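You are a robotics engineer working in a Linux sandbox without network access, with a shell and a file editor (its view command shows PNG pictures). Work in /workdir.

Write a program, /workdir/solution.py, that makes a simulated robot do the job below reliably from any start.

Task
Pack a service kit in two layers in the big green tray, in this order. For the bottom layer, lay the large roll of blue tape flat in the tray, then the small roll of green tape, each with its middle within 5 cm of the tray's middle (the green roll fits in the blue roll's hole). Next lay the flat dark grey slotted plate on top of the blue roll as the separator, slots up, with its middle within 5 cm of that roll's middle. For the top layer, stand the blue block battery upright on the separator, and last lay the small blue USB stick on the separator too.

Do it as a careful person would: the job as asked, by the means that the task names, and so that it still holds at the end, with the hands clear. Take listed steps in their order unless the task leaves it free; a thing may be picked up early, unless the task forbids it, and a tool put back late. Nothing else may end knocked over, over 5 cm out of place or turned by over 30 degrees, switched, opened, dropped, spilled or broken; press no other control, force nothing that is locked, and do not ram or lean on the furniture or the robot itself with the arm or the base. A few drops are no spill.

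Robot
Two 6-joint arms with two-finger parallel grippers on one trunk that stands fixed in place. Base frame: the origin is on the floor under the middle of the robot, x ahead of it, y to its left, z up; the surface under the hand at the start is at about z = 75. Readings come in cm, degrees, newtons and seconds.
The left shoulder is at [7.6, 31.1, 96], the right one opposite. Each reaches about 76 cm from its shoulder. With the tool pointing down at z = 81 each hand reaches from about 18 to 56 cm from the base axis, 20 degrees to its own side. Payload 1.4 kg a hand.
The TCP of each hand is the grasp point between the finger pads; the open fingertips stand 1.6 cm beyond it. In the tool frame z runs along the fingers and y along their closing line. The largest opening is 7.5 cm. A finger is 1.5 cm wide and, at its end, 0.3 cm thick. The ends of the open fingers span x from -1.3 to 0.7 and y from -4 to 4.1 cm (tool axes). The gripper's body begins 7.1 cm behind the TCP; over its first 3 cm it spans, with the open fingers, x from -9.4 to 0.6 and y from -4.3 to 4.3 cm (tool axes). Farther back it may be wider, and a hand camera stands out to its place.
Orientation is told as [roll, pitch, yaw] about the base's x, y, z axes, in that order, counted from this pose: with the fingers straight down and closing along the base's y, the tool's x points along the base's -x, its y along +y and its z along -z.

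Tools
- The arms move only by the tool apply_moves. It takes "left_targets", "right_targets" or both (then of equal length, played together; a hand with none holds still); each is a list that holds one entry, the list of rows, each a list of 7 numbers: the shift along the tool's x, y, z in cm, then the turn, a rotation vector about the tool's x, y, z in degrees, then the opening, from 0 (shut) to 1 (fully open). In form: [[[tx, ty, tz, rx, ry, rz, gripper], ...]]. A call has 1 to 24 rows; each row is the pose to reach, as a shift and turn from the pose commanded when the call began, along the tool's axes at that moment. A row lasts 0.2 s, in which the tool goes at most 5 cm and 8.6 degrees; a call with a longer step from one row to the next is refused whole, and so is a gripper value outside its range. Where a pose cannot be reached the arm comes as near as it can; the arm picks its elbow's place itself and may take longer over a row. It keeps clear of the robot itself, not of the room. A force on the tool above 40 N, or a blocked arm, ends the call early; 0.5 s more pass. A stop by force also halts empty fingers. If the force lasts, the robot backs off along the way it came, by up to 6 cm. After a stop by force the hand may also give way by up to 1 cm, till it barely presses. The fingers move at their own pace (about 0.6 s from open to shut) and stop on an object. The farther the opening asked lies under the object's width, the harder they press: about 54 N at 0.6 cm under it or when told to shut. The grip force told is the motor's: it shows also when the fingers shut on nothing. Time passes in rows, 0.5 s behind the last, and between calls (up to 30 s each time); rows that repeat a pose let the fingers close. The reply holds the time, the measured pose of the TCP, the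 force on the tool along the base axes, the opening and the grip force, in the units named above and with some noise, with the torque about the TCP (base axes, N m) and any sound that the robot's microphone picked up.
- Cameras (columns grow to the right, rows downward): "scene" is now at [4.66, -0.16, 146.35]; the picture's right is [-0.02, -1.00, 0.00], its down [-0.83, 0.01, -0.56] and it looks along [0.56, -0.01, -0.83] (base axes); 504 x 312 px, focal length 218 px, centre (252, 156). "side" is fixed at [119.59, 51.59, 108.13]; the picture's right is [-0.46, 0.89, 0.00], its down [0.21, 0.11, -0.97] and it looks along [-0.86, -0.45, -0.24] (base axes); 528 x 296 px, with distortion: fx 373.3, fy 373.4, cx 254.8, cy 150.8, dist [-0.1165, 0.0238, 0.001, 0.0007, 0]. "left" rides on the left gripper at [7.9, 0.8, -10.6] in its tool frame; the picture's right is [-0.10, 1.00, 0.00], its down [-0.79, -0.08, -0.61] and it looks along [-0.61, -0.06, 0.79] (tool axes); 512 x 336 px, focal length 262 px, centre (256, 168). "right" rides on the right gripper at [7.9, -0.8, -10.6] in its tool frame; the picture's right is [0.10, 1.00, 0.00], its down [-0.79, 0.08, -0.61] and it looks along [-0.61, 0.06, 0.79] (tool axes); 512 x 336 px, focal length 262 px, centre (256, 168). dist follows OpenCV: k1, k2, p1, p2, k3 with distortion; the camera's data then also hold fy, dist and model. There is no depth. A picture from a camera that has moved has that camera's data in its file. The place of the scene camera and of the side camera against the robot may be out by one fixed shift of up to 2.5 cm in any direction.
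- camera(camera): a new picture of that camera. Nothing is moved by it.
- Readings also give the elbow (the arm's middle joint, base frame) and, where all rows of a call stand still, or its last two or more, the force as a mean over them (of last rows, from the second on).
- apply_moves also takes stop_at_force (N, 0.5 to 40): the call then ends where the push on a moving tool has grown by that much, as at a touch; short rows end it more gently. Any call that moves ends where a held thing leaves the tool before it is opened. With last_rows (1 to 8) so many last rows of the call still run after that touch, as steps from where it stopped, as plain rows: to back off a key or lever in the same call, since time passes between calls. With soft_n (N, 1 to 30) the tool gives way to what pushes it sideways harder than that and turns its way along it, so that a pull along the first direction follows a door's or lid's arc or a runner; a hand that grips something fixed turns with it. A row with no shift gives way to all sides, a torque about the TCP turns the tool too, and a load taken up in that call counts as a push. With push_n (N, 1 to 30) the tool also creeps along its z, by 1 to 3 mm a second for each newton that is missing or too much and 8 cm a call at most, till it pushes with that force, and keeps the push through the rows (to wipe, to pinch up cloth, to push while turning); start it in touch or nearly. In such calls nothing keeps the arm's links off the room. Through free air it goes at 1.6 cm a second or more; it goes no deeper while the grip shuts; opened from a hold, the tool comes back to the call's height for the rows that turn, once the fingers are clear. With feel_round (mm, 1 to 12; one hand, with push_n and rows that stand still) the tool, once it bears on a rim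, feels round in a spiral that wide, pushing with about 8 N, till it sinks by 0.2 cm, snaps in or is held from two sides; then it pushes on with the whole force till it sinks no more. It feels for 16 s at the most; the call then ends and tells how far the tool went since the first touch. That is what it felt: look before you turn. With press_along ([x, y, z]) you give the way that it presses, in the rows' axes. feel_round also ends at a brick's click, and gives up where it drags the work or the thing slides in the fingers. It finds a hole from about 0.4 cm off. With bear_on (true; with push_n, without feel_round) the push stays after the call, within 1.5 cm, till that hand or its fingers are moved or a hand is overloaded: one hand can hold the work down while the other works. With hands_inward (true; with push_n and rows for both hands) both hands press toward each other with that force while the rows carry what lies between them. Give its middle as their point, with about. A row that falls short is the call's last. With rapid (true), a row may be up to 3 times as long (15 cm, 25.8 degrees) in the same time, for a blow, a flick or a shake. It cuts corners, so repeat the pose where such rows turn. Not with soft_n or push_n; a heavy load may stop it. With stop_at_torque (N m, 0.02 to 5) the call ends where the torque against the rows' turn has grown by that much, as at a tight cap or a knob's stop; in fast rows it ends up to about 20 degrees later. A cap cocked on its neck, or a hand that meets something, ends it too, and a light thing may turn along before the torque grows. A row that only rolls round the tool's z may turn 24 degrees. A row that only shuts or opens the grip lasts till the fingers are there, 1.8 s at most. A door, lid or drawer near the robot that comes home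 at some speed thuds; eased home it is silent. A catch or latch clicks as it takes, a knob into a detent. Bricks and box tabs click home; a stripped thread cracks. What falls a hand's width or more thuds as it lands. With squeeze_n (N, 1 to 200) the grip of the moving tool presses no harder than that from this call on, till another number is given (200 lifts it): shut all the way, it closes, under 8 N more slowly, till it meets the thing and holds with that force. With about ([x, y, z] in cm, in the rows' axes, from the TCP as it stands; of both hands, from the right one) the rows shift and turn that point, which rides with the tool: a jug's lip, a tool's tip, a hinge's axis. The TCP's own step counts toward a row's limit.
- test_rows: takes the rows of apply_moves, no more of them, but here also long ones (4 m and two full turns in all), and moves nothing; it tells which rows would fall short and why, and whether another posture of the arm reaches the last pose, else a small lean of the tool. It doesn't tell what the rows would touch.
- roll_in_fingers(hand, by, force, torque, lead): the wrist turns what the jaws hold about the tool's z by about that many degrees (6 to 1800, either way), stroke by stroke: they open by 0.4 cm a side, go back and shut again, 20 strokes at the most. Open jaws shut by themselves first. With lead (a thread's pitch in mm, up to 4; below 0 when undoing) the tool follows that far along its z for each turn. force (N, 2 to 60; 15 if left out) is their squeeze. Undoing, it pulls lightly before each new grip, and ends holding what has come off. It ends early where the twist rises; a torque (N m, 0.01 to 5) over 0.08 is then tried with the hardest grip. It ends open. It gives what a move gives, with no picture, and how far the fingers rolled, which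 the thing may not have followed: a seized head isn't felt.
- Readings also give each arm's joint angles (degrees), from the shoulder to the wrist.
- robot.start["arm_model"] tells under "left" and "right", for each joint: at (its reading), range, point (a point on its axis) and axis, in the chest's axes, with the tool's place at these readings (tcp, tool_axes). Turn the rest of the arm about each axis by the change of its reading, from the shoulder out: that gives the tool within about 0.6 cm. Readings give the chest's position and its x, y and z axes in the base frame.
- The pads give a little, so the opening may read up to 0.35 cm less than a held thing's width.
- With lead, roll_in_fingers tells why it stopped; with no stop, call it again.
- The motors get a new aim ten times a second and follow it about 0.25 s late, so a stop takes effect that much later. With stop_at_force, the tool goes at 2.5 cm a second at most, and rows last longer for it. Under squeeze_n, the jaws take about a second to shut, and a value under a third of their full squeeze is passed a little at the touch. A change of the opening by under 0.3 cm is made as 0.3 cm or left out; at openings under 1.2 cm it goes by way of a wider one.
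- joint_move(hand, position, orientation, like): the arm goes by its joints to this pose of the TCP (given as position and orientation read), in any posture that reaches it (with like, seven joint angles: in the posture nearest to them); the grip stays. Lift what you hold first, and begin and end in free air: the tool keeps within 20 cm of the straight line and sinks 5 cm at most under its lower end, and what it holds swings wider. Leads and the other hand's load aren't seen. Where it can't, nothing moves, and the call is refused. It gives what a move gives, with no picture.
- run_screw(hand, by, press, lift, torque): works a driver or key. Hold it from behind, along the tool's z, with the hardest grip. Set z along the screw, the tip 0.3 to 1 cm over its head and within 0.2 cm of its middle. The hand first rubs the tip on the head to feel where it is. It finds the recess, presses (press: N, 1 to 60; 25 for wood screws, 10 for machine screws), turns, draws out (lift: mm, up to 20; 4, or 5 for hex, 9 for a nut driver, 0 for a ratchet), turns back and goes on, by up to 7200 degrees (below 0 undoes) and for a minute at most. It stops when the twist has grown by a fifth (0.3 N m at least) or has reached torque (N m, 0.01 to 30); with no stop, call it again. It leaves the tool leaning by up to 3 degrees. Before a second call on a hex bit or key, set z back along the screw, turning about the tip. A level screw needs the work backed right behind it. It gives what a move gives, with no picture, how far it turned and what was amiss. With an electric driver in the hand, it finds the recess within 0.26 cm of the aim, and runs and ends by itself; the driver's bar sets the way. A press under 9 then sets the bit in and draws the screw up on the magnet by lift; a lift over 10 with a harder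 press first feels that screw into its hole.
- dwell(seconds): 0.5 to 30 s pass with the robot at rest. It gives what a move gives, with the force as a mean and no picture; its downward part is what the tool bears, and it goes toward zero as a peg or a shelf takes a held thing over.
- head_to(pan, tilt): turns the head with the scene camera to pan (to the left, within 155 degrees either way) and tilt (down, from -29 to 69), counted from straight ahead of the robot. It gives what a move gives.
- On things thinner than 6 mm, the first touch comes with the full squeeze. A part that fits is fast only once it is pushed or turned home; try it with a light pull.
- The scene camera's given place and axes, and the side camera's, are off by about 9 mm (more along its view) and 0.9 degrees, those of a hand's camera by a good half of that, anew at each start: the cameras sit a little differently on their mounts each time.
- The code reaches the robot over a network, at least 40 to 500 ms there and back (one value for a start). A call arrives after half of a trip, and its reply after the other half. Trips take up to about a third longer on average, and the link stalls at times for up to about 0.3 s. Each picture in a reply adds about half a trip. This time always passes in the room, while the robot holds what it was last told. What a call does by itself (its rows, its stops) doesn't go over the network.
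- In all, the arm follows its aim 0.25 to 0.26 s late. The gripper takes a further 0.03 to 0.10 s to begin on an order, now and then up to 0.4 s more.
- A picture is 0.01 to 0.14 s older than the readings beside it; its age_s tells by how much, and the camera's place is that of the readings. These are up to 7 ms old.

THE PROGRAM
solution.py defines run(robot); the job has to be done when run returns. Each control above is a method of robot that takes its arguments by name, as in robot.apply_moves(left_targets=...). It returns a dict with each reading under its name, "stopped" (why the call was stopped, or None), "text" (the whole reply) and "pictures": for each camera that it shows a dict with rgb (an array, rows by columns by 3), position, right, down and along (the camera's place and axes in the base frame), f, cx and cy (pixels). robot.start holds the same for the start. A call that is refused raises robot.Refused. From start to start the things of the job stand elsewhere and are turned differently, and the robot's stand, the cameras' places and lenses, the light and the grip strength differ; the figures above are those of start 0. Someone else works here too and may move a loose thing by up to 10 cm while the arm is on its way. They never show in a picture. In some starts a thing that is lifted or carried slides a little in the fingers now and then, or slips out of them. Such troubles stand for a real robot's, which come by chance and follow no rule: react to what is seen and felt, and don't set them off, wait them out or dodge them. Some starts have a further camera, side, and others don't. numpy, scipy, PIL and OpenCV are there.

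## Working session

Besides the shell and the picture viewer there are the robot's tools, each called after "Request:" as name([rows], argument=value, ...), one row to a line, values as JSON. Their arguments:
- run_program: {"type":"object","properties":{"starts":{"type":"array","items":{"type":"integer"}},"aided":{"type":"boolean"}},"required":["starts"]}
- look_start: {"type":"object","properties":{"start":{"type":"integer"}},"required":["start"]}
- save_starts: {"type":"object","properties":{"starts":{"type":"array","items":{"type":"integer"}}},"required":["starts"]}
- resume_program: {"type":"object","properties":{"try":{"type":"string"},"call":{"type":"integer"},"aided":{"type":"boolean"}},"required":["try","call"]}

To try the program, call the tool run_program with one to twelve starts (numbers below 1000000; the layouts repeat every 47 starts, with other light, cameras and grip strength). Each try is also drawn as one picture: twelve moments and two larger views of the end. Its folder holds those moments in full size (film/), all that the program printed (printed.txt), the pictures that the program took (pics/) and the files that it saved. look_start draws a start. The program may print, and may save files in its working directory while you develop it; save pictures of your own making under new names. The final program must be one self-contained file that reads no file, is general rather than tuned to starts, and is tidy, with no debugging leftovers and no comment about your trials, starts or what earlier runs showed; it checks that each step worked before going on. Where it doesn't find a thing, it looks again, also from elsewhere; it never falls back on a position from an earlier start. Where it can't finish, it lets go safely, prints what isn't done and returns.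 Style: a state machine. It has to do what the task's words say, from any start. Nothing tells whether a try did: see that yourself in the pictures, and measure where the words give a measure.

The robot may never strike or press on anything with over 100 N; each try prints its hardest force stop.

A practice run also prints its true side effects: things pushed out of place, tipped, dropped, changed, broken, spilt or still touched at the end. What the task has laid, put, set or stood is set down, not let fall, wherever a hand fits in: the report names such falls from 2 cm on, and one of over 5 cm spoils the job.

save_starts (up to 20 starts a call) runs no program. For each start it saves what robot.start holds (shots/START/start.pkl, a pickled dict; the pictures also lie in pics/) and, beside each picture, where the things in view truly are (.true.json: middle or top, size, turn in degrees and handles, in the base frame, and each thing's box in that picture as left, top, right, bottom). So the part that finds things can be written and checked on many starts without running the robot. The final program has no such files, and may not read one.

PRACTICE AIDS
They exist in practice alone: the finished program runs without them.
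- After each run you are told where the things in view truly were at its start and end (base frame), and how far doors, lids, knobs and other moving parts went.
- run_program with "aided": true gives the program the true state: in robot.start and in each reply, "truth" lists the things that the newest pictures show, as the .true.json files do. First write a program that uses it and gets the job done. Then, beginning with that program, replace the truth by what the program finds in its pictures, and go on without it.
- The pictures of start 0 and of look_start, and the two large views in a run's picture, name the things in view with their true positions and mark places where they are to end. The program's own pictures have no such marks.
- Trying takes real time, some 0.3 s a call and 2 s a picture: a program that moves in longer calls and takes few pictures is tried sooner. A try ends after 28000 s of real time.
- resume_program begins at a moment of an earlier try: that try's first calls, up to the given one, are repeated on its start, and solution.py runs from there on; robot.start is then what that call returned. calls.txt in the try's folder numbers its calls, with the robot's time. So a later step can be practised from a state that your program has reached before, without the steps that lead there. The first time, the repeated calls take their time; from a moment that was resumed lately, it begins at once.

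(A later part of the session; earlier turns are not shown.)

```bash
cd /workdir && cat src/a_geometry.py src/e_arm.py
```

```text
"""Pack a service kit in two layers in the green tray.

Every thing is found roughly by its colour and then measured by fitting its edges in a hand
camera's picture. A planner picks the grip and the way by the arm's reach and by what stands
around. A state machine (Job) takes each thing in turn through

    SURVEY -> INSPECT -> PLAN -> GRASP -> CARRY -> SET_DOWN -> VERIFY.

A thing that can't be gripped where it lies is freed first (TUG, SLIDE_TRAY), and any step that
doesn't work out leads to RECOVER and from there to another attempt.
Lengths are in cm and angles in degrees; a pose is a 4 x 4 matrix.
"""
from copy import copy
from dataclasses import dataclass, field, replace
from enum import Enum, auto
from itertools import product, takewhile

import cv2
import numpy as np
from scipy.linalg import block_diag
from scipy.spatial.transform import Rotation

# ------------------------------------------------------------------------------------ geometry

X, Y, Z = np.eye(3)
BENCH = 75.0
DOWN = np.diag([-1.0, 1.0, -1.0, 1.0])


def turn(axis, degrees):
    """Pose (or stack of poses) that turns about an axis through the origin."""
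    vector = np.radians(degrees)[..., None] * np.asarray(axis, float)
    result = np.tile(np.eye(4), vector.shape[:-1] + (1, 1))
    result[..., :3, :3] = Rotation.from_rotvec(vector).as_matrix()
    return result


def shift(x=0.0, y=0.0, z=0.0):
    """Pose (or stack of poses) that only shifts."""
    vector = np.stack(np.broadcast_arrays(x, y, z), -1)
    result = np.tile(np.eye(4), vector.shape[:-1] + (1, 1))
    result[..., :3, 3] = vector
    return result


def inverse(pose):
    return np.linalg.inv(pose)


def apply(pose, points):
    """Points (n x 3) carried by a pose or by each of a stack of poses."""
    return np.asarray(points, float) @ np.swapaxes(pose[..., :3, :3], -1, -2) + pose[..., None, :3, 3]


def nudge(change, pivot):
    """Pose that turns by change[:3] (a rotation vector) about a pivot, then shifts by change[3:]."""
    return shift(*(pivot + change[3:])) @ turn(change[:3], 1.0) @ shift(*-pivot)


def difference(start, end):
    """Rotation vector and shift, in the outer frame's axes, that lead from one pose to another."""
    rotation = Rotation.from_matrix(end[:3, :3] @ start[:3, :3].T).as_rotvec(degrees=True)
    return np.r_[rotation, end[:3, 3] - start[:3, 3]]


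def length(vectors):
    return np.linalg.norm(vectors, axis=-1)


def unit(vectors):
    return vectors / np.maximum(length(vectors), 1e-9)[..., None]


def bearing(vectors):
    return np.degrees(np.arctan2(vectors[..., 1], vectors[..., 0]))


def wrap(degrees, period=360.0):
    return (degrees + period / 2) % period - period / 2


def tilt(pose):
    """Angle between the pose's z and the vertical."""
    return np.degrees(np.arccos(np.clip(pose[..., 2, 2], -1, 1)))


def upright_axis(pose):
    """The one of a pose's own axes, with its sign, that points up the most."""
    axis = np.eye(3)[abs(pose[2, :3]).argmax()]
    return axis * np.sign(axis @ pose[2, :3])


def levelled(pose):
    """A pose turned so that its most upright axis is vertical."""
    rotation, _ = Rotation.align_vectors([Z], [pose[:3, :3] @ upright_axis(pose)])
    return nudge(np.r_[rotation.as_rotvec(degrees=True), 0, 0, 0], pose[:3, 3]) @ pose


def apart(first, second):
    """Level distance between two poses."""
    return length(first[..., :2, 3] - second[..., :2, 3])


def grid(*ranges):
    """All combinations of some ranges, as one array for each range."""
    return np.array(np.meshgrid(*ranges, indexing="ij"), float).reshape(len(ranges), -1)


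def box_points(half, counts=(2, 2, 2)):
    return grid(*(np.linspace(-size, size, count) for size, count in zip(half, counts))).T


def box_frame(half, counts):
    """Points along the edges of a box."""
    points = box_points(half, counts)
    return points[np.isclose(abs(points), half).sum(1) > 1]


def circle(count):
    return turn(Z, np.arange(count) * 360 / count)[:, :3, 0]


def outside(excess):
    """Signed distance from a box, given how far points lie beyond its faces along each axis."""
    return length(np.maximum(excess, 0)) + np.minimum(excess.max(-1), 0)


def hand_pose(heading, lean):
    """Tool orientation with a level closing line whose fingers lean from down towards a heading."""
    return turn(Z, heading) @ turn(-Y, lean) @ DOWN


# ---------------------------------------------------------------------------------- kinematics

MIRROR = {"left": -1.0, "right": 1.0}
ARM_BASE = {"left": np.array([6.0, 30.0, 96.0]), "right": np.array([6.0, -30.0, 96.0])}
JOINT_RANGE = np.array([[-100, 75], [-88, 118], [2, 160], [-88, 88], [2, 178], [-118, 118]])
PARKED = np.array([-30, 1.5, 98.5, 80, 90, -5])  # out of the head's view of the work
SHOULDER_OFFSET, UPPER_ARM, FOREARM, ELBOW_OFFSET = 2.0, 26.4, 25.22, 13.76
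WRIST_LINK, HAND_LINK, FINGER_OFFSET = 7.39, 16.64, 4.4


def joints_for(side, tools):
    """Joint angles for tool poses, and the reach that is left over (below 0: out of reach)."""
    mirror = MIRROR[side]
    x, y, z, place = (tools[..., :3, k] for k in range(4))
    wrist = place - HAND_LINK * z - FINGER_OFFSET * x - ARM_BASE[side]
    outward = unit(wrist * [1, 1, 0])
    pitch = np.arctan2((z * outward).sum(-1), z[..., 2]) % (2 * np.pi)
    far = (wrist * outward).sum(-1) - SHOULDER_OFFSET - WRIST_LINK * np.sin(pitch)
    high = wrist[..., 2] - WRIST_LINK * np.cos(pitch)
    cosine = (far ** 2 + high ** 2 - UPPER_ARM ** 2 - FOREARM ** 2) / (2 * UPPER_ARM * FOREARM)
    bend = np.arccos(np.clip(cosine, -1, 1))
    shoulder = np.arctan2(far, high) - np.arctan2(FOREARM * np.sin(bend), UPPER_ARM + FOREARM * np.cos(bend))
    elbow = bend + np.radians(ELBOW_OFFSET)
    hinge = np.sin(pitch)[..., None] * Z - np.cos(pitch)[..., None] * outward
    sideways = np.arcsin(np.clip((z * np.cross(Z, outward)).sum(-1), -1, 1))
    roll = np.arctan2((hinge * y).sum(-1), -(hinge * x).sum(-1))
    angles = [mirror * np.radians(bearing(wrist)), shoulder, elbow, pitch - shoulder - elbow,
              np.pi / 2 - mirror * sideways, mirror * roll]
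    return np.degrees(np.stack(angles, -1)), UPPER_ARM + FOREARM - np.hypot(far, high)


def tool_at(side, joints):
    """Tool poses for joint angles."""
    mirror = MIRROR[side]
    base, shoulder, elbow, pitch, sideways, roll = np.moveaxis(joints, -1, 0)
    return (shift(*ARM_BASE[side]) @ turn(Z, mirror * base) @ shift(x=SHOULDER_OFFSET)
            @ turn(Y, shoulder) @ shift(z=UPPER_ARM) @ turn(Y, elbow - ELBOW_OFFSET) @ shift(z=FOREARM)
            @ turn(Y, pitch + ELBOW_OFFSET) @ shift(z=WRIST_LINK) @ turn(X, mirror * (sideways - 90))
            @ turn(Z, mirror * roll) @ shift(FINGER_OFFSET, 0, HAND_LINK))


def jacobian(side, tool):
    """Turn and shift of the tool for one degree of each joint."""
    joints = joints_for(side, tool)[0]
    start = tool_at(side, joints)
    return 10 * np.array([difference(start, moved) for moved in tool_at(side, joints + 0.1 * np.eye(6))]).T


# ------------------------------------------------------------------------------------ the robot

class Setback(Exception):
    """A step did not work out."""


class Arm:
    """One arm with its gripper and camera.

    Poses that go in and out are true ones. The readings differ from them by offsets of the
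    joints, which the camera's pictures reveal bit by bit.
    """

    def __init__(self, robot, side):
        self.robot, self.side, self.base = robot, side, ARM_BASE[side]
        mirror = MIRROR[side]
        self.calibration = Calibration(spread=[0.3, 0.3, 0.5, 2.2, 1.2, 2.2, 0.15],
                                       drift=[0, 0, 0, 0.35, 0.45, 0.1, 0.3])
        self.zeroed = jacobian(side, shift(42, -30 * mirror, 85) @ DOWN)[3:]
        mount = shift(7.95, -0.79 * mirror, -10.63) @ turn(Z, 90 - 5.6 * mirror) @ turn(X, -37.75)
        self.note(robot.start)
        self.aim, self.opening = self.reading, FULL_OPENING
        view = View(robot.start["pictures"][side], mount, Calibration([0.4, 0.4, 0.4, 0.5, 0.5, 0.5]))
        self.mount = fit(view, Fingers(self.width), np.eye(4), np.zeros(6)).camera
        self.gains = white_balance(robot.start["pictures"][side])
        self.camera_body = np.vstack([np.linspace([1, 0, -12], [7, 0, -11], 6),
                                      apply(self.mount, box_points([1.2, 1.2, 1.2], (3, 3, 3)) - Z)])

    def note(self, reply):
        self.reading = shift(*reply[f"{self.side}_position"])
        self.reading[:3, :3] = Rotation.from_euler("xyz", reply[f"{self.side}_orientation"], degrees=True).as_matrix()
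        self.reading = self.reading @ DOWN
        self.width = reply[f"{self.side}_grip_width"]
        self.elbow = np.array(reply[f"{self.side}_elbow"])
        self.upward_force = reply[f"{self.side}_wrist_force"][2]

    def offsets(self):
        """The joints' offsets, and the shift with which the readings are right ahead of the arm."""
        joints, sag = np.split(self.calibration.errors, [6])
        return joints, shift(*(sag * Z - self.zeroed @ joints))

    def stretch(self, tools):
        """The way in which the arm stretches out, the reach left over and how much of it that shift takes.

        The straighter the elbow is, the more the tool truly stays behind along that way.
        """
        joints, reach = joints_for(self.side, tools)
        outward = turn(Z, MIRROR[self.side] * joints[..., 0])[..., :3, 0]
        return outward.T, reach, abs(outward @ self.offsets()[1][:3, 3] - 0.4) + 1e-6

    def true_pose(self, joints):
        """True tool poses for joint readings."""
        offsets, moved = self.offsets()
        tools = tool_at(self.side, joints + offsets)
        outward, reach, taken = self.stretch(tools)
        return shift(*-outward * taken ** 2 / np.maximum(4 * reach, 2 * taken)) @ moved @ tools

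    @property
    def tool(self):
        return self.true_pose(joints_for(self.side, self.reading)[0])

    @property
    def rest(self):
        return self.true_pose(PARKED)

    def joints(self, tools):
        """Joint readings for true tool poses, and the reach that is left over."""
        offsets, moved = self.offsets()
        tools = inverse(moved) @ tools
        outward, reach, taken = self.stretch(tools)
        spare = np.maximum(reach, taken)
        joints, _ = joints_for(self.side, shift(*outward * (spare - np.sqrt(spare ** 2 - taken ** 2)) / 2) @ tools)
        return joints - offsets, reach - np.maximum(taken - 0.4, 0)

    def slack(self, tools):
        """Roughly how far tool poses lie inside what the arm can reach."""
        joints, reach = self.joints(tools)
        to_limit = np.minimum(joints - JOINT_RANGE[:, 0], JOINT_RANGE[:, 1] - joints).min(-1)
        return np.minimum(reach, to_limit / 4)

    def check_reach(self, tool):
        if self.slack(tool) < -0.4:
            raise Setback(f"the {self.side} arm does not reach there")

    def outline(self, opening):
        """Points on fingers, gripper and camera in the tool frame, for one opening or a stack."""
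        line = np.vstack([np.linspace(*ends, 4) for rim in (FINGER_FRONT, FINGER_BACK) for ends in zip(rim, rim[1:])])
        fingers = [finger_points(line, opening, sign) for sign in (-1, 1)]
        rigid = np.vstack([GRIPPER_BODY, self.camera_body])
        return np.concatenate(fingers + [np.broadcast_to(rigid, np.shape(opening) + rigid.shape)], -2)

    def pause(self):
        """Wait till the arm has stopped swaying."""
        self.note(self.robot.dwell(seconds=0.8))

    def view(self):
        self.pause()
        tool = self.tool
        effect = np.c_[jacobian(self.side, self.reading), np.eye(6)[:, 5]]
        effect[3:, :6] -= self.zeroed
        picture = self.robot.camera(camera=self.side)["pictures"][self.side]
        view = View(picture, tool @ self.mount, self.calibration, effect, tool[:3, 3])
        view.rgb *= self.gains
        for sign in (-1, 1):
            view.hide(apply(tool, finger_points(np.vstack([FINGER_FRONT, FINGER_BACK]), self.width, sign)))
        view.hide(apply(tool, box_points([5, 6, 0.5]) + [-4.4, 0, -7.1]))
        return view

    def follow(self, aims):
        """Send poses, given as the readings count them, as rows."""
        for first in range(0, len(aims), 24):
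            part = aims[first:first + 24]
            steps = [difference(np.eye(4), inverse(self.aim) @ aim) for aim in part]
            rows = [[*step[3:].tolist(), *step[:3].tolist(), float(self.opening / FULL_OPENING)] for step in steps]
            reply = self.robot.apply_moves(**{f"{self.side}_targets": [rows]})
            self.note(reply)
            self.aim = self.reading if reply["stopped"] or "out of reach" in reply["text"] else part[-1]
            miss = difference(self.reading, part[-1])
            if reply["stopped"] or length(miss[:3]) > 10 or length(miss[3:]) > 4.5:
                raise Setback(reply["stopped"] or f"the {self.side} arm does not follow its aim")

    def trace(self, aims, pace):
        """Go along a path of aims, starting and ending gently, by up to pace cm a row."""
        aims = np.concatenate([self.aim[None], aims])
        steps = np.array([difference(*pair) for pair in zip(aims, aims[1:])])
        rows = np.cumsum(np.r_[0, np.maximum(length(steps[:, 3:]), length(steps[:, :3]) / 2) / pace + 1e-6])
        progress = np.sin(np.linspace(0, np.pi / 2, 2 + int(rows[-1] * np.pi / 2))[1:]) ** 2
        marks = np.interp(progress * rows[-1], rows, np.arange(len(aims))) - 1e-9
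        self.follow([nudge(steps[int(k)] * (k % 1), aims[int(k), :3, 3]) @ aims[int(k)] for k in marks] + [aims[-1]])

    def glide(self, tools, pace=2.0):
        """Go straight to a pose, or through a stack of poses."""
        self.trace(tool_at(self.side, self.joints(tools.reshape(-1, 4, 4))[0]), pace)

    def raised(self, tools, points, height):
        """Tool poses lifted till some points of theirs are at a height, and drawn in to stay in reach."""
        tools = shift(z=np.maximum(height - apply(tools, points)[..., 2].min(-1), 0)) @ tools
        inward = unit((self.base - tools[..., :3, 3]) * [1, 1, 0])
        return shift(*(inward.T * 1.1 * np.maximum(1 - self.joints(tools)[1], 0))) @ tools

    def travel(self, goal, height, cargo=np.empty((0, 3))):
        """Rise, swing over by the joints with hand and cargo above a height, and go down to a pose."""
        self.check_reach(goal)
        points = np.vstack([self.outline(self.width), cargo])
        rise, drop = (self.raised(end, points, height - np.array([7, 5, 2.5, 0])) for end in (self.tool, goal))
        if rise[-1, 2, 3] > self.tool[2, 3] + 0.5:
            self.glide(rise[rise[:, 2, 3] > self.tool[2, 3] + 0.5])
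        way = self.true_pose(np.linspace(*self.joints(np.array([rise[-1], drop[-1]]))[0], 16))
        sag = np.minimum(np.arange(15)[::-1] / 3, 1)  # allowed for while the arm is in full swing
        self.glide(self.raised(way[1:], points, height + sag), pace=3.8)
        if drop[-1, 2, 3] > goal[2, 3]:
            self.glide(np.array([*drop[drop[:, 2, 3] > goal[2, 3] + 0.5][::-1], goal]))

    def settle(self, goal, tolerance=0.12):
        """Bring the tool to a pose nearby by aiming beyond it as far as the soft joints fall short."""
        self.check_reach(goal)
        for attempt in range(5):
            miss = difference(self.tool, goal)
            if length(miss[3:] * [1, 1, 0.6]) < tolerance and length(miss[:3]) < 1.2:
                break
            aim = nudge(miss * (0.8 if attempt else 1), self.aim[:3, 3]) @ self.aim
            beyond = aim[:3, 3] - self.reading[:3, 3] - miss[3:]
            self.trace((shift(*(np.clip(beyond, -1.8, 1.8) - beyond)) @ aim)[None], pace=1.0)
        if length((goal - self.tool)[:3, 3] * [1, 1, 0.7]) > 0.9:
            raise Setback(f"the {self.side} hand is held up")

    def touch_down(self, goal, beyond=1.2):
        """Lower the tool along the vertical through a pose till it bears on something; tells how far above it.

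        Unless the force shows it plainly, it has to stall for longer than a sticking joint would make it.
        """
        heights, free_force = [self.tool[2, 3] - goal[2, 3]], self.upward_force
        while heights[-1] > -beyond:
            aside = np.clip(0.4 * (goal - self.tool)[:2, 3], -0.08, 0.08)
            self.follow([shift(*aside, -0.2) @ self.aim])
            heights.append(self.tool[2, 3] - goal[2, 3])
            patience = 5 if heights[-1] < min(heights[0] - 0.15, 0.8) else 9
            stalled = len(heights) > patience and heights[-patience - 1] - heights[-1] < 0.03 * patience
            if stalled or self.upward_force > free_force + 10 and heights[-2] - heights[-1] < 0.08:
                break
        return heights[-1]

    def haul(self, way, step):
        """Lead the aim on step by step till the tool has gone some way against friction."""
        start = self.reading
        for _ in range(20):
            self.follow([shift(*unit(way) * part) @ self.aim for part in (step / 2, step)])
            if (self.reading - start)[:3, 3] @ unit(way) > length(way) - 0.75 * step:
                break

    def grip(self, opening):
        self.opening = min(opening, FULL_OPENING)
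        self.follow([self.aim] * 4)


class Head:
    def __init__(self, robot, arms):
        self.robot, self.arms = robot, arms
        self.calibration = Calibration([0.7, 0.7, 0.7, 1.5, 1.5, 1.5])
        self.gains = white_balance(robot.start["pictures"]["scene"])
        self.pan, self.aligned = None, False

    def align(self, error):
        """Shift the camera by its last unknown error, and keep it there."""
        errors = self.calibration.errors + np.r_[0, 0, 0, error]
        self.calibration = Calibration(np.full(6, 0.01))
        self.calibration.errors, self.aligned = errors, True

    def view(self, pan=0):
        if pan != self.pan:
            self.robot.head_to(pan=pan, tilt=54)
            self.pan = pan
        picture = self.robot.camera(camera="scene")["pictures"]["scene"]
        camera = np.eye(4)
        camera[:3] = np.transpose([picture[key] for key in ("right", "down", "along", "position")])
        view = View(picture, nudge(self.calibration.errors, camera[:3, 3]) @ camera, self.calibration)
        view.rgb *= self.gains
        for arm in self.arms:
            wrist = apply(arm.tool, [[-FINGER_OFFSET, 0, -8], [-FINGER_OFFSET, 0, -HAND_LINK - WRIST_LINK]])
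            joints = np.vstack([wrist, arm.elbow, arm.base])
            for link in zip(joints, joints[1:]):
                view.hide(np.vstack([end + box_points([3, 3, 3]) for end in link]))
            for part in np.split(apply(arm.tool, arm.outline(arm.width)), [-len(arm.camera_body)]):
                view.hide(part)
        return view
```

```bash
cd /workdir && cat src/c_shapes.py
```

```text
# -------------------------------------------------------------------------------------- shapes

FULL_OPENING, FINGERTIP = 7.5, 1.48
# One finger in the tool frame, y counted outwards from its pad.
FINGER_FRONT = np.array([[0.7, 0.2, 1.35], [0.7, 0.72, -1.4], [0.7, 2.37, -5.3], [0.6, 2.6, -6.6]])
FINGER_BACK = np.array([[0.55, 0.0, 1.48], [-0.68, 0.0, 1.48], [-4.42, 0.1, -3.3], [-8.0, 0.1, -6.6]])
FINGER_APEX, FINGER_WEDGE = np.array([0.7, 0.0, 3.25]), 38.0
GRIPPER_BODY = np.vstack([box_frame([5, 4.5, 1.5], (8, 7, 2)) - 8.6 * Z]
                         + [3.6 * circle(6) - behind * Z for behind in np.arange(11.5, 18, 1.5)]) - FINGER_OFFSET * X
LEANS = np.r_[-35:40:5, 40:66:2.5]


def finger_points(outline, opening, sign):
    return (outline + np.asarray(opening)[..., None, None] * Y / 2) * [1, sign, 1]


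def pinch(point, heading, lean, depth):
    """Tool poses whose wedge-shaped fingers are centred on a point and end some depth below it."""
    angle = np.radians(lean)
    to_apex = depth + 1.77 * np.cos(angle) + np.minimum(1.38 * np.sin(angle), 0)
    ahead = to_apex * np.tan(np.radians(np.clip([lean, lean - FINGER_WEDGE], -55, 55))).mean(0)
    return shift(*point) @ turn(Z, heading) @ shift(ahead, 0, -to_apex) @ hand_pose(0, lean) @ shift(*-FINGER_APEX)


@dataclass
class Grips:
    """Ways to grip a thing; indexing gives one of them."""
    approach: np.ndarray  # the tool in the thing's frame before the fingers close
    hold: np.ndarray  # and once they have squared the thing up
    width: np.ndarray
    opening: np.ndarray
    depth: np.ndarray
    cost: np.ndarray

    def __getitem__(self, index):
        return Grips(*(values[index] if np.ndim(values) else values for values in vars(self).values()))


class Fingers:
    """The outline of the open fingers, by which a hand camera's place on its mount is measured."""
    step = 1.5

    def __init__(self, opening):
        self.opening = opening

    def edges(self, eye, fine):
        parts = []
        for sign in (-1, 1):
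            front, back = (finger_points(line, self.opening, sign) for line in (FINGER_FRONT, FINGER_BACK))
            for k, spacing in enumerate((0.15, 0.4)):
                parts.append(straight_edge(front[k], front[k + 1], sign * Y, BRIGHT, spacing=spacing))
                parts.append(straight_edge(back[k], back[k + 1], Z - X, BRIGHT, spacing=spacing))
        return np.vstack(parts)


def ramp(values, zero, one):
    return np.clip((values - zero) / (one - zero), 0, 1)


def hues(rgb):
    """Logarithms of red and of blue against green."""
    red, green, blue = np.moveaxis(np.log(rgb + 8), -1, 0)
    return red - green, blue - green


class Shape:
    """A thing's form, about its middle.

    A shape has: half (half its size), probes (points that show its colour), hull (points of its
    outline), solid (points within its material), evidence(rgb) (how well each pixel
    has its colour), edges(eye, fine) and grips(pose).
    """
    yaws = np.zeros(1)  # the turns and the step at which it is searched for
    step = 0.5
    attitudes = np.eye(4)[None]  # the ways it can rest, the right one first
    stopovers = attitudes  # the ways it may be set down to be gripped anew
    large = True  # whether the head's camera can measure it, and other things can lie on it
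    thin = False  # whether the fingertips have to feel their way down beside it
    standard = LENIENT  # what a fit needs to be believed
    berth = 0.0  # how much farther the hand keeps from it, since it topples easily
    release = 1.6  # how far the fingers open to let it go
    tug_from = 0.9, 0.5  # how far beside it and above its underside the fingertips begin to drag it

    def resting(self, attitude, yaw):
        """Its pose on a level surface through the origin."""
        return shift(z=abs(attitude[2, :3]) @ self.half) @ turn(Z, yaw) @ attitude

    def distance(self, points):
        return outside(abs(points) - self.half)

    def top(self, points):
        """Height of the surface that it offers under each point."""
        return np.where(self.distance(points * [1, 1, 0]) < 0, self.half[2], -np.inf)

    def looks_right(self, view, pose):
        """Whether what shows inside its outline may be the thing itself."""
        return True

    def likenesses(self, pose):
        """The poses in which it has the same outline."""
        return pose @ turn(Z, np.array([0, 180]))

    def right_way_round(self, view, pose):
        return pose


class Tray(Shape):
    half = np.array([20.35, 15.35, 3.5])
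    wall, floor, opening = 0.7, -3.1, 5.0
    yaws, step = np.arange(0.0, 180, 6), 2.0
    probes = np.clip(1.5 * circle(30), -1, 1) * [16, 11, 0] + Z * floor
    hull = box_points(half)

    def distance(self, points):
        beyond = (abs(points[..., :2]) - self.half[:2]).max(-1)
        return outside(np.stack([np.maximum(beyond, -beyond - self.wall), abs(points[..., 2]) - self.half[2]], -1))

    def top(self, points):
        return np.where((abs(points[..., :2]) < self.half[:2] - self.wall).all(-1), self.floor, -np.inf)

    def walls_between(self, first, second):
        """Points of each wall that has two points on its different sides."""
        walls = [(sign * out, out @ self.half - self.wall / 2) for out, sign in product((X, Y), (-1, 1))]
        return [box_points(self.half - abs(out) * far, (12, 12, 4)) + out * far
                for out, far in walls if (first @ out > far) != (second @ out > far)]

    def evidence(self, rgb):
        green = rgb[..., 1] - rgb[..., 0]
        return ramp(green / np.median(np.append(green[green > 30], 30)), 0.85, 1.4)

    def edges(self, eye, fine):
        parts = []
        for (out, along), sign in product(((X, Y), (Y, X)), (-1, 1)):
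            middle, reach = (sign * out + Z) * self.half, along * (self.half - 1.5)
            parts.append(straight_edge(middle - reach, middle + reach, -sign * out, GREENISH, spacing=1.2))
            if sign * out @ (middle - eye) > 4:
                middle = middle - sign * out * self.wall - 0.1 * Z
                parts.append(straight_edge(middle - reach, middle + reach, sign * out, BRIGHT, spacing=1.2))
        return np.vstack(parts)

    def grips(self, pose):
        """By one of its walls."""
        side, along, facing, lean = grid((0, 90, 180, 270), np.linspace(-0.8, 0.8, 7), (-90, 90), LEANS[::2])
        rim = (turn(Z, side) @ shift(1, along, 1))[:, :3, 3] * (self.half - (X + Y) * self.wall / 2)
        tools = pinch(rim.T, side + facing, lean, 2.0)
        return Grips(tools, tools, self.wall, self.opening, 2.0, abs(lean - 15) / 20)


def blue_evidence(rgb):
    return ramp(hues(rgb)[1], 0.08, 0.28)


def is_green(rgb):
    return (hues(rgb)[0] < -0.2) & (blue_evidence(rgb) < 0.5)


def white_balance(picture):
    """Gains for red, green and blue that undo a camera's warm or cold cast, judged by the green bench."""
    rgb = np.float32(picture["rgb"])
    red, blue = hues(rgb[is_green(rgb)])
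    warmth = np.clip(np.median(np.append(red - blue + 0.32, 0)), -0.2, 0.2)
    return np.exp([-warmth / 2, 0, warmth / 2])


def lime_evidence(rgb):
    red, blue = hues(rgb)
    return ramp(red - blue, -0.27, -0.12) * ramp(red, -0.15, -0.3) * ramp(blue, -0.15, -0.3)


class Roll(Shape):
    """A roll of tape on a pale core. Of one that is sunk in another only the top shows."""
    core = 0.3
    attitudes = turn(np.vstack([0 * Z, 35 * circle(8), 65 * circle(8)]), 1.0)

    def __init__(self, radius, hole, height, colour, evidence, sunk=False):
        self.radius, self.hole, self.colour, self.evidence, self.sunk = radius, hole, colour, evidence, sunk
        self.half = np.array([radius, radius, height / 2])
        self.wall, self.midwall, self.release = radius - hole, (radius + hole) / 2, 0.42 * hole
        self.tug_from = 0.6 * hole, height - 1.2
        self.probes = self.solid = circle(16) * (self.midwall + self.core / 2) + Z * self.half
        self.hull = np.vstack([circle(16) * radius + sign * Z * self.half for sign in (-1, 1)])

    def distance(self, points):
        across = abs(length(points[..., :2]) - self.midwall) - self.wall / 2
        return outside(np.stack([across, abs(points[..., 2]) - self.half[2]], -1))

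    def likenesses(self, pose):
        return pose @ turn(Z, np.arange(360))

    def edges(self, eye, fine):
        out = circle(48)
        along, top = np.cross(Z, out), Z * self.half
        side_shows = (out @ eye > self.radius) & (not self.sunk)
        outline = out * (self.radius - 0.03) + np.where(side_shows[:, None], -top, top)
        return np.vstack([edge(out * (self.hole + self.core / 2) + top, along, out, RED, self.core),
                          edge(outline, along, -out, self.colour)])

    def grips(self, pose):
        """By the wall, with one finger in the hole."""
        heading, sign, lean = grid(np.arange(0, 360, 15), (-1, 1), LEANS)
        depth = 2 * self.half[2] - 0.7
        tools = turn(Z, heading) @ pinch((0, sign * self.midwall, self.half[2]), 0, lean, depth)
        return Grips(tools, tools, self.wall, self.wall + min(self.hole - 0.1, 2.6), depth, abs(lean - 15) / 20)


class Plate(Shape):
    """The separator: a thin base with pairs of ribs along its x, each pair with a slot between."""
    half = np.array([6.03, 11.28, 0.5])
    base, rib_half, slot = -0.25, 0.65, 0.27
    ribs = 3.5 * (np.arange(6) - 2.5)
    yaws, step = np.arange(0.0, 180, 7.5), 1.2
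    attitudes = np.array([np.eye(4), turn(X, 22), turn(X, -22), turn(Y, 40), turn(Y, -40)])
    probes = solid = box_points([5, 10, 0], (4, 7, 1))
    hull = box_points(half, (4, 7, 2))
    thin = True

    def evidence(self, rgb):
        red, blue = hues(rgb)
        return ramp(abs(red), 0.3, 0.18) * ramp(abs(blue), 0.25, 0.16) * ramp(rgb[..., 1], 185, 150)

    def blocks(self, eye, points):
        """Whether the lines of sight through some points meet the plate."""
        heights = np.linspace(-self.half[2], self.half[2], 13)[:, None]
        x, y, z = np.moveaxis(eye + (points - eye) * ((heights - eye[2]) / (points[:, 2] - eye[2]))[..., None], -1, 0)
        in_rib = abs(y[..., None] - self.ribs).min(-1) < self.rib_half
        return ((abs(x) < self.half[0]) & (abs(y) < self.half[1]) & (in_rib | (z <= self.base))).any(0)

    def edges(self, eye, fine):
        wide, long, top = self.half
        outline, inner = [], []
        for sign in (-1, 1):
            side, end = X * sign * wide, Y * sign * long
            for level in (Z * (0.05 - top), Z * self.base):
                outline.append(straight_edge(end + level - side, end + level + side, sign * Y, GREENISH))
                outline.append(straight_edge(side + level - end, side + level + end, sign * X, GREENISH, spacing=0.45))
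            for rib in self.ribs:
                first, last = (side + [0, rib + way * self.rib_half, top] for way in (-1, 1))
                outline.append(straight_edge(first, last, sign * X, GREENISH, spacing=0.45))
                facing = np.sign(eye[1] - rib)
                corner = last if facing > 0 else first
                outline.append(straight_edge(corner, corner - Z * 0.6, sign * X, GREENISH))
        for rib in self.ribs if fine else ():
            facing = np.sign(eye[1] - rib) * (abs(eye[1] - rib) > 0.5 * eye[2])
            middle = np.array([0, rib + facing * self.rib_half, top])
            look = (-facing * Y, BRIGHT) if facing else (Y, -BRIGHT, self.slot)
            inner.append(straight_edge(middle - wide * X, middle + wide * X, *look))
        outline = np.vstack(outline)
        return np.vstack([outline[~self.blocks(eye, outline[:, :3] + 0.12 * outline[:, 6:9])]] + inner)

    def grips(self, pose):
        """Across the two middle pairs of ribs."""
        heading, lean = grid((0, 180), LEANS)
        tools = pinch((0, 0, self.half[2]), heading, lean, 0.7)
        return Grips(tools, tools, 4.8, 6.7, 0.7, abs(lean) / 10)


class Block(Shape):
    """A blue body with rounded edges and with metal parts at one end."""
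    yaws, step = np.arange(0.0, 180, 20), 0.4
    large = False
    standard = STRICT

    def __init__(self):
        self.middle = self.body - self.half
        self.evidence = blue_evidence
        self.probes = box_points(self.body - 0.35, (3, 3, 3)) + self.middle
        self.hull = box_points(self.body) + self.middle
        self.solid = self.middle[None]

    def likenesses(self, pose):
        return pose @ shift(*self.middle) @ turn([0 * Z, Z, X, Y], 180) @ shift(*-self.middle)

    def edges(self, eye, fine):
        parts = []
        for k, first, second in product(range(3), (-1, 1), (-1, 1)):
            along, one, other = np.roll(np.eye(3), k, 0) * [[1], [first], [second]]
            inner = self.body - self.rounding
            middle = self.middle + (one + other) * inner
            if (one @ (eye - middle) > 0) != (other @ (eye - middle) > 0):
                out = unit(np.cross(along, eye - middle))
                out *= np.sign(out @ (one + other))
                middle = middle + self.rounding * out
                parts.append(straight_edge(middle - along * inner, middle + along * inner, -out, BLUISH, spacing=0.25))
        return np.vstack(parts)

    def grips(self, pose):
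        """Across two upright faces, if need be off the middle or askew, so that closing turns it square."""
        rest = SQUARE_TURNS[(SQUARE_TURNS[:, 2, :3] @ pose[2, :3]).argmax()]
        half = abs(rest[:3, :3]) @ self.half
        heading, skew, lean, play, off = grid((0, 90, 180, 270), self.skews, LEANS, (1.3, 2.6), (-1, 0, 1))
        across, along = (np.where(heading % 180, half[k], half[1 - k]) for k in (0, 1))
        opening = 2 * (across * np.cos(np.radians(skew)) + along * np.sin(np.radians(abs(skew)))) + play
        depth = 2 * half[2] if self.thin else min(2 * half[2] - 0.4, 2.8)
        ahead = turn(Z, heading)[:, :3, 0]
        points = Z * half + ahead * (off + ahead @ rest[:3, :3] @ self.middle)[:, None]
        approach, hold = (inverse(rest) @ pinch(points.T, way, lean, depth) for way in (heading + skew, heading))
        limit = 0.7 * np.degrees(np.arctan2(along, across))
        cost = abs(lean - 15) / 20 + 2.5 * (skew / limit) ** 2 + (play < 2) + 0.4 * across + 0.7 * abs(off)
        grips = Grips(approach, hold, 2 * across, np.minimum(opening, FULL_OPENING), depth, cost)
        return grips[(abs(skew) < limit) & (abs(off) < along - 0.7)]


class Battery(Block):
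    half, body, rounding = np.array([1.3, 0.85, 2.4]), np.array([1.3, 0.85, 2.28]), 0.18
    attitudes = stopovers = np.array([np.eye(4), turn(X, 90), turn(X, 90) @ turn(Z, 90)])
    berth, skews = 1.2, np.arange(-24, 25, 12)

    def right_way_round(self, view, pose):
        """The end that faces the camera is plain unless it has the terminals, which also glint from the side."""
        poses = self.likenesses(pose)[::2]
        end = box_points([0.9, 0.4, 0], (7, 3, 1)) + self.middle + Z * self.body
        facing = unit((inverse(poses) @ view.camera)[:, :3, 3] - end.mean(0))[:, 2]
        if facing.max() > 0.3:
            blue = view.colours(apply(poses, end))[facing.argmax()] @ BLUISH
            return poses[facing.argmax() if blue.std() > 0.22 * blue.mean() else facing.argmin()]
        glint = np.percentile(view.colours(apply(poses, end + 0.25 * Z)) @ RED, 85, axis=1)
        return poses[(glint * [1.15, 1]).argmax()]


class Stick(Block):
    half, body, rounding = np.array([2.9, 0.88, 0.45]), np.array([2.2, 0.88, 0.45]), 0.35
    attitudes, stopovers = turn(X, np.array([0, 90])), turn(X, np.array([0, 43, -43]))
    thin, skews = True, np.arange(-48, 49, 12)

    def looks_right(self, view, pose):
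        """Its blue leans to violet, not to cyan."""
        return np.median(sum(hues(view.colours(apply(pose[None], self.probes))))) > -0.06

    def right_way_round(self, view, pose):
        """The plug is at the end where the picture is paler. Either flat side counts as its top."""
        poses = self.likenesses(pose)[2:] if tilt(pose) > 120 else self.likenesses(pose)[:2]
        plug = box_points([0.5, 0.45, 0], (5, 5, 1)) + [2.25, 0, 0.22]
        colours = view.colours(apply(poses, plug))
        return poses[(2 * colours.min(2) - colours.max(2)).sum(1).argmax()]


SQUARE_TURNS = turn(Rotation.create_group("O").as_rotvec(degrees=True), 1.0)
TRAY, PLATE, BATTERY, STICK = Tray(), Plate(), Battery(), Stick()
BLUE_ROLL = Roll(5.6, 3.8, 2.5, BLUISH, blue_evidence)
GREEN_ROLL = Roll(3.1, 1.7, 1.9, YELLOWISH, lime_evidence)
SUNK_GREEN_ROLL = Roll(3.1, 1.7, 1.9, GREENISH, lime_evidence, sunk=True)
```

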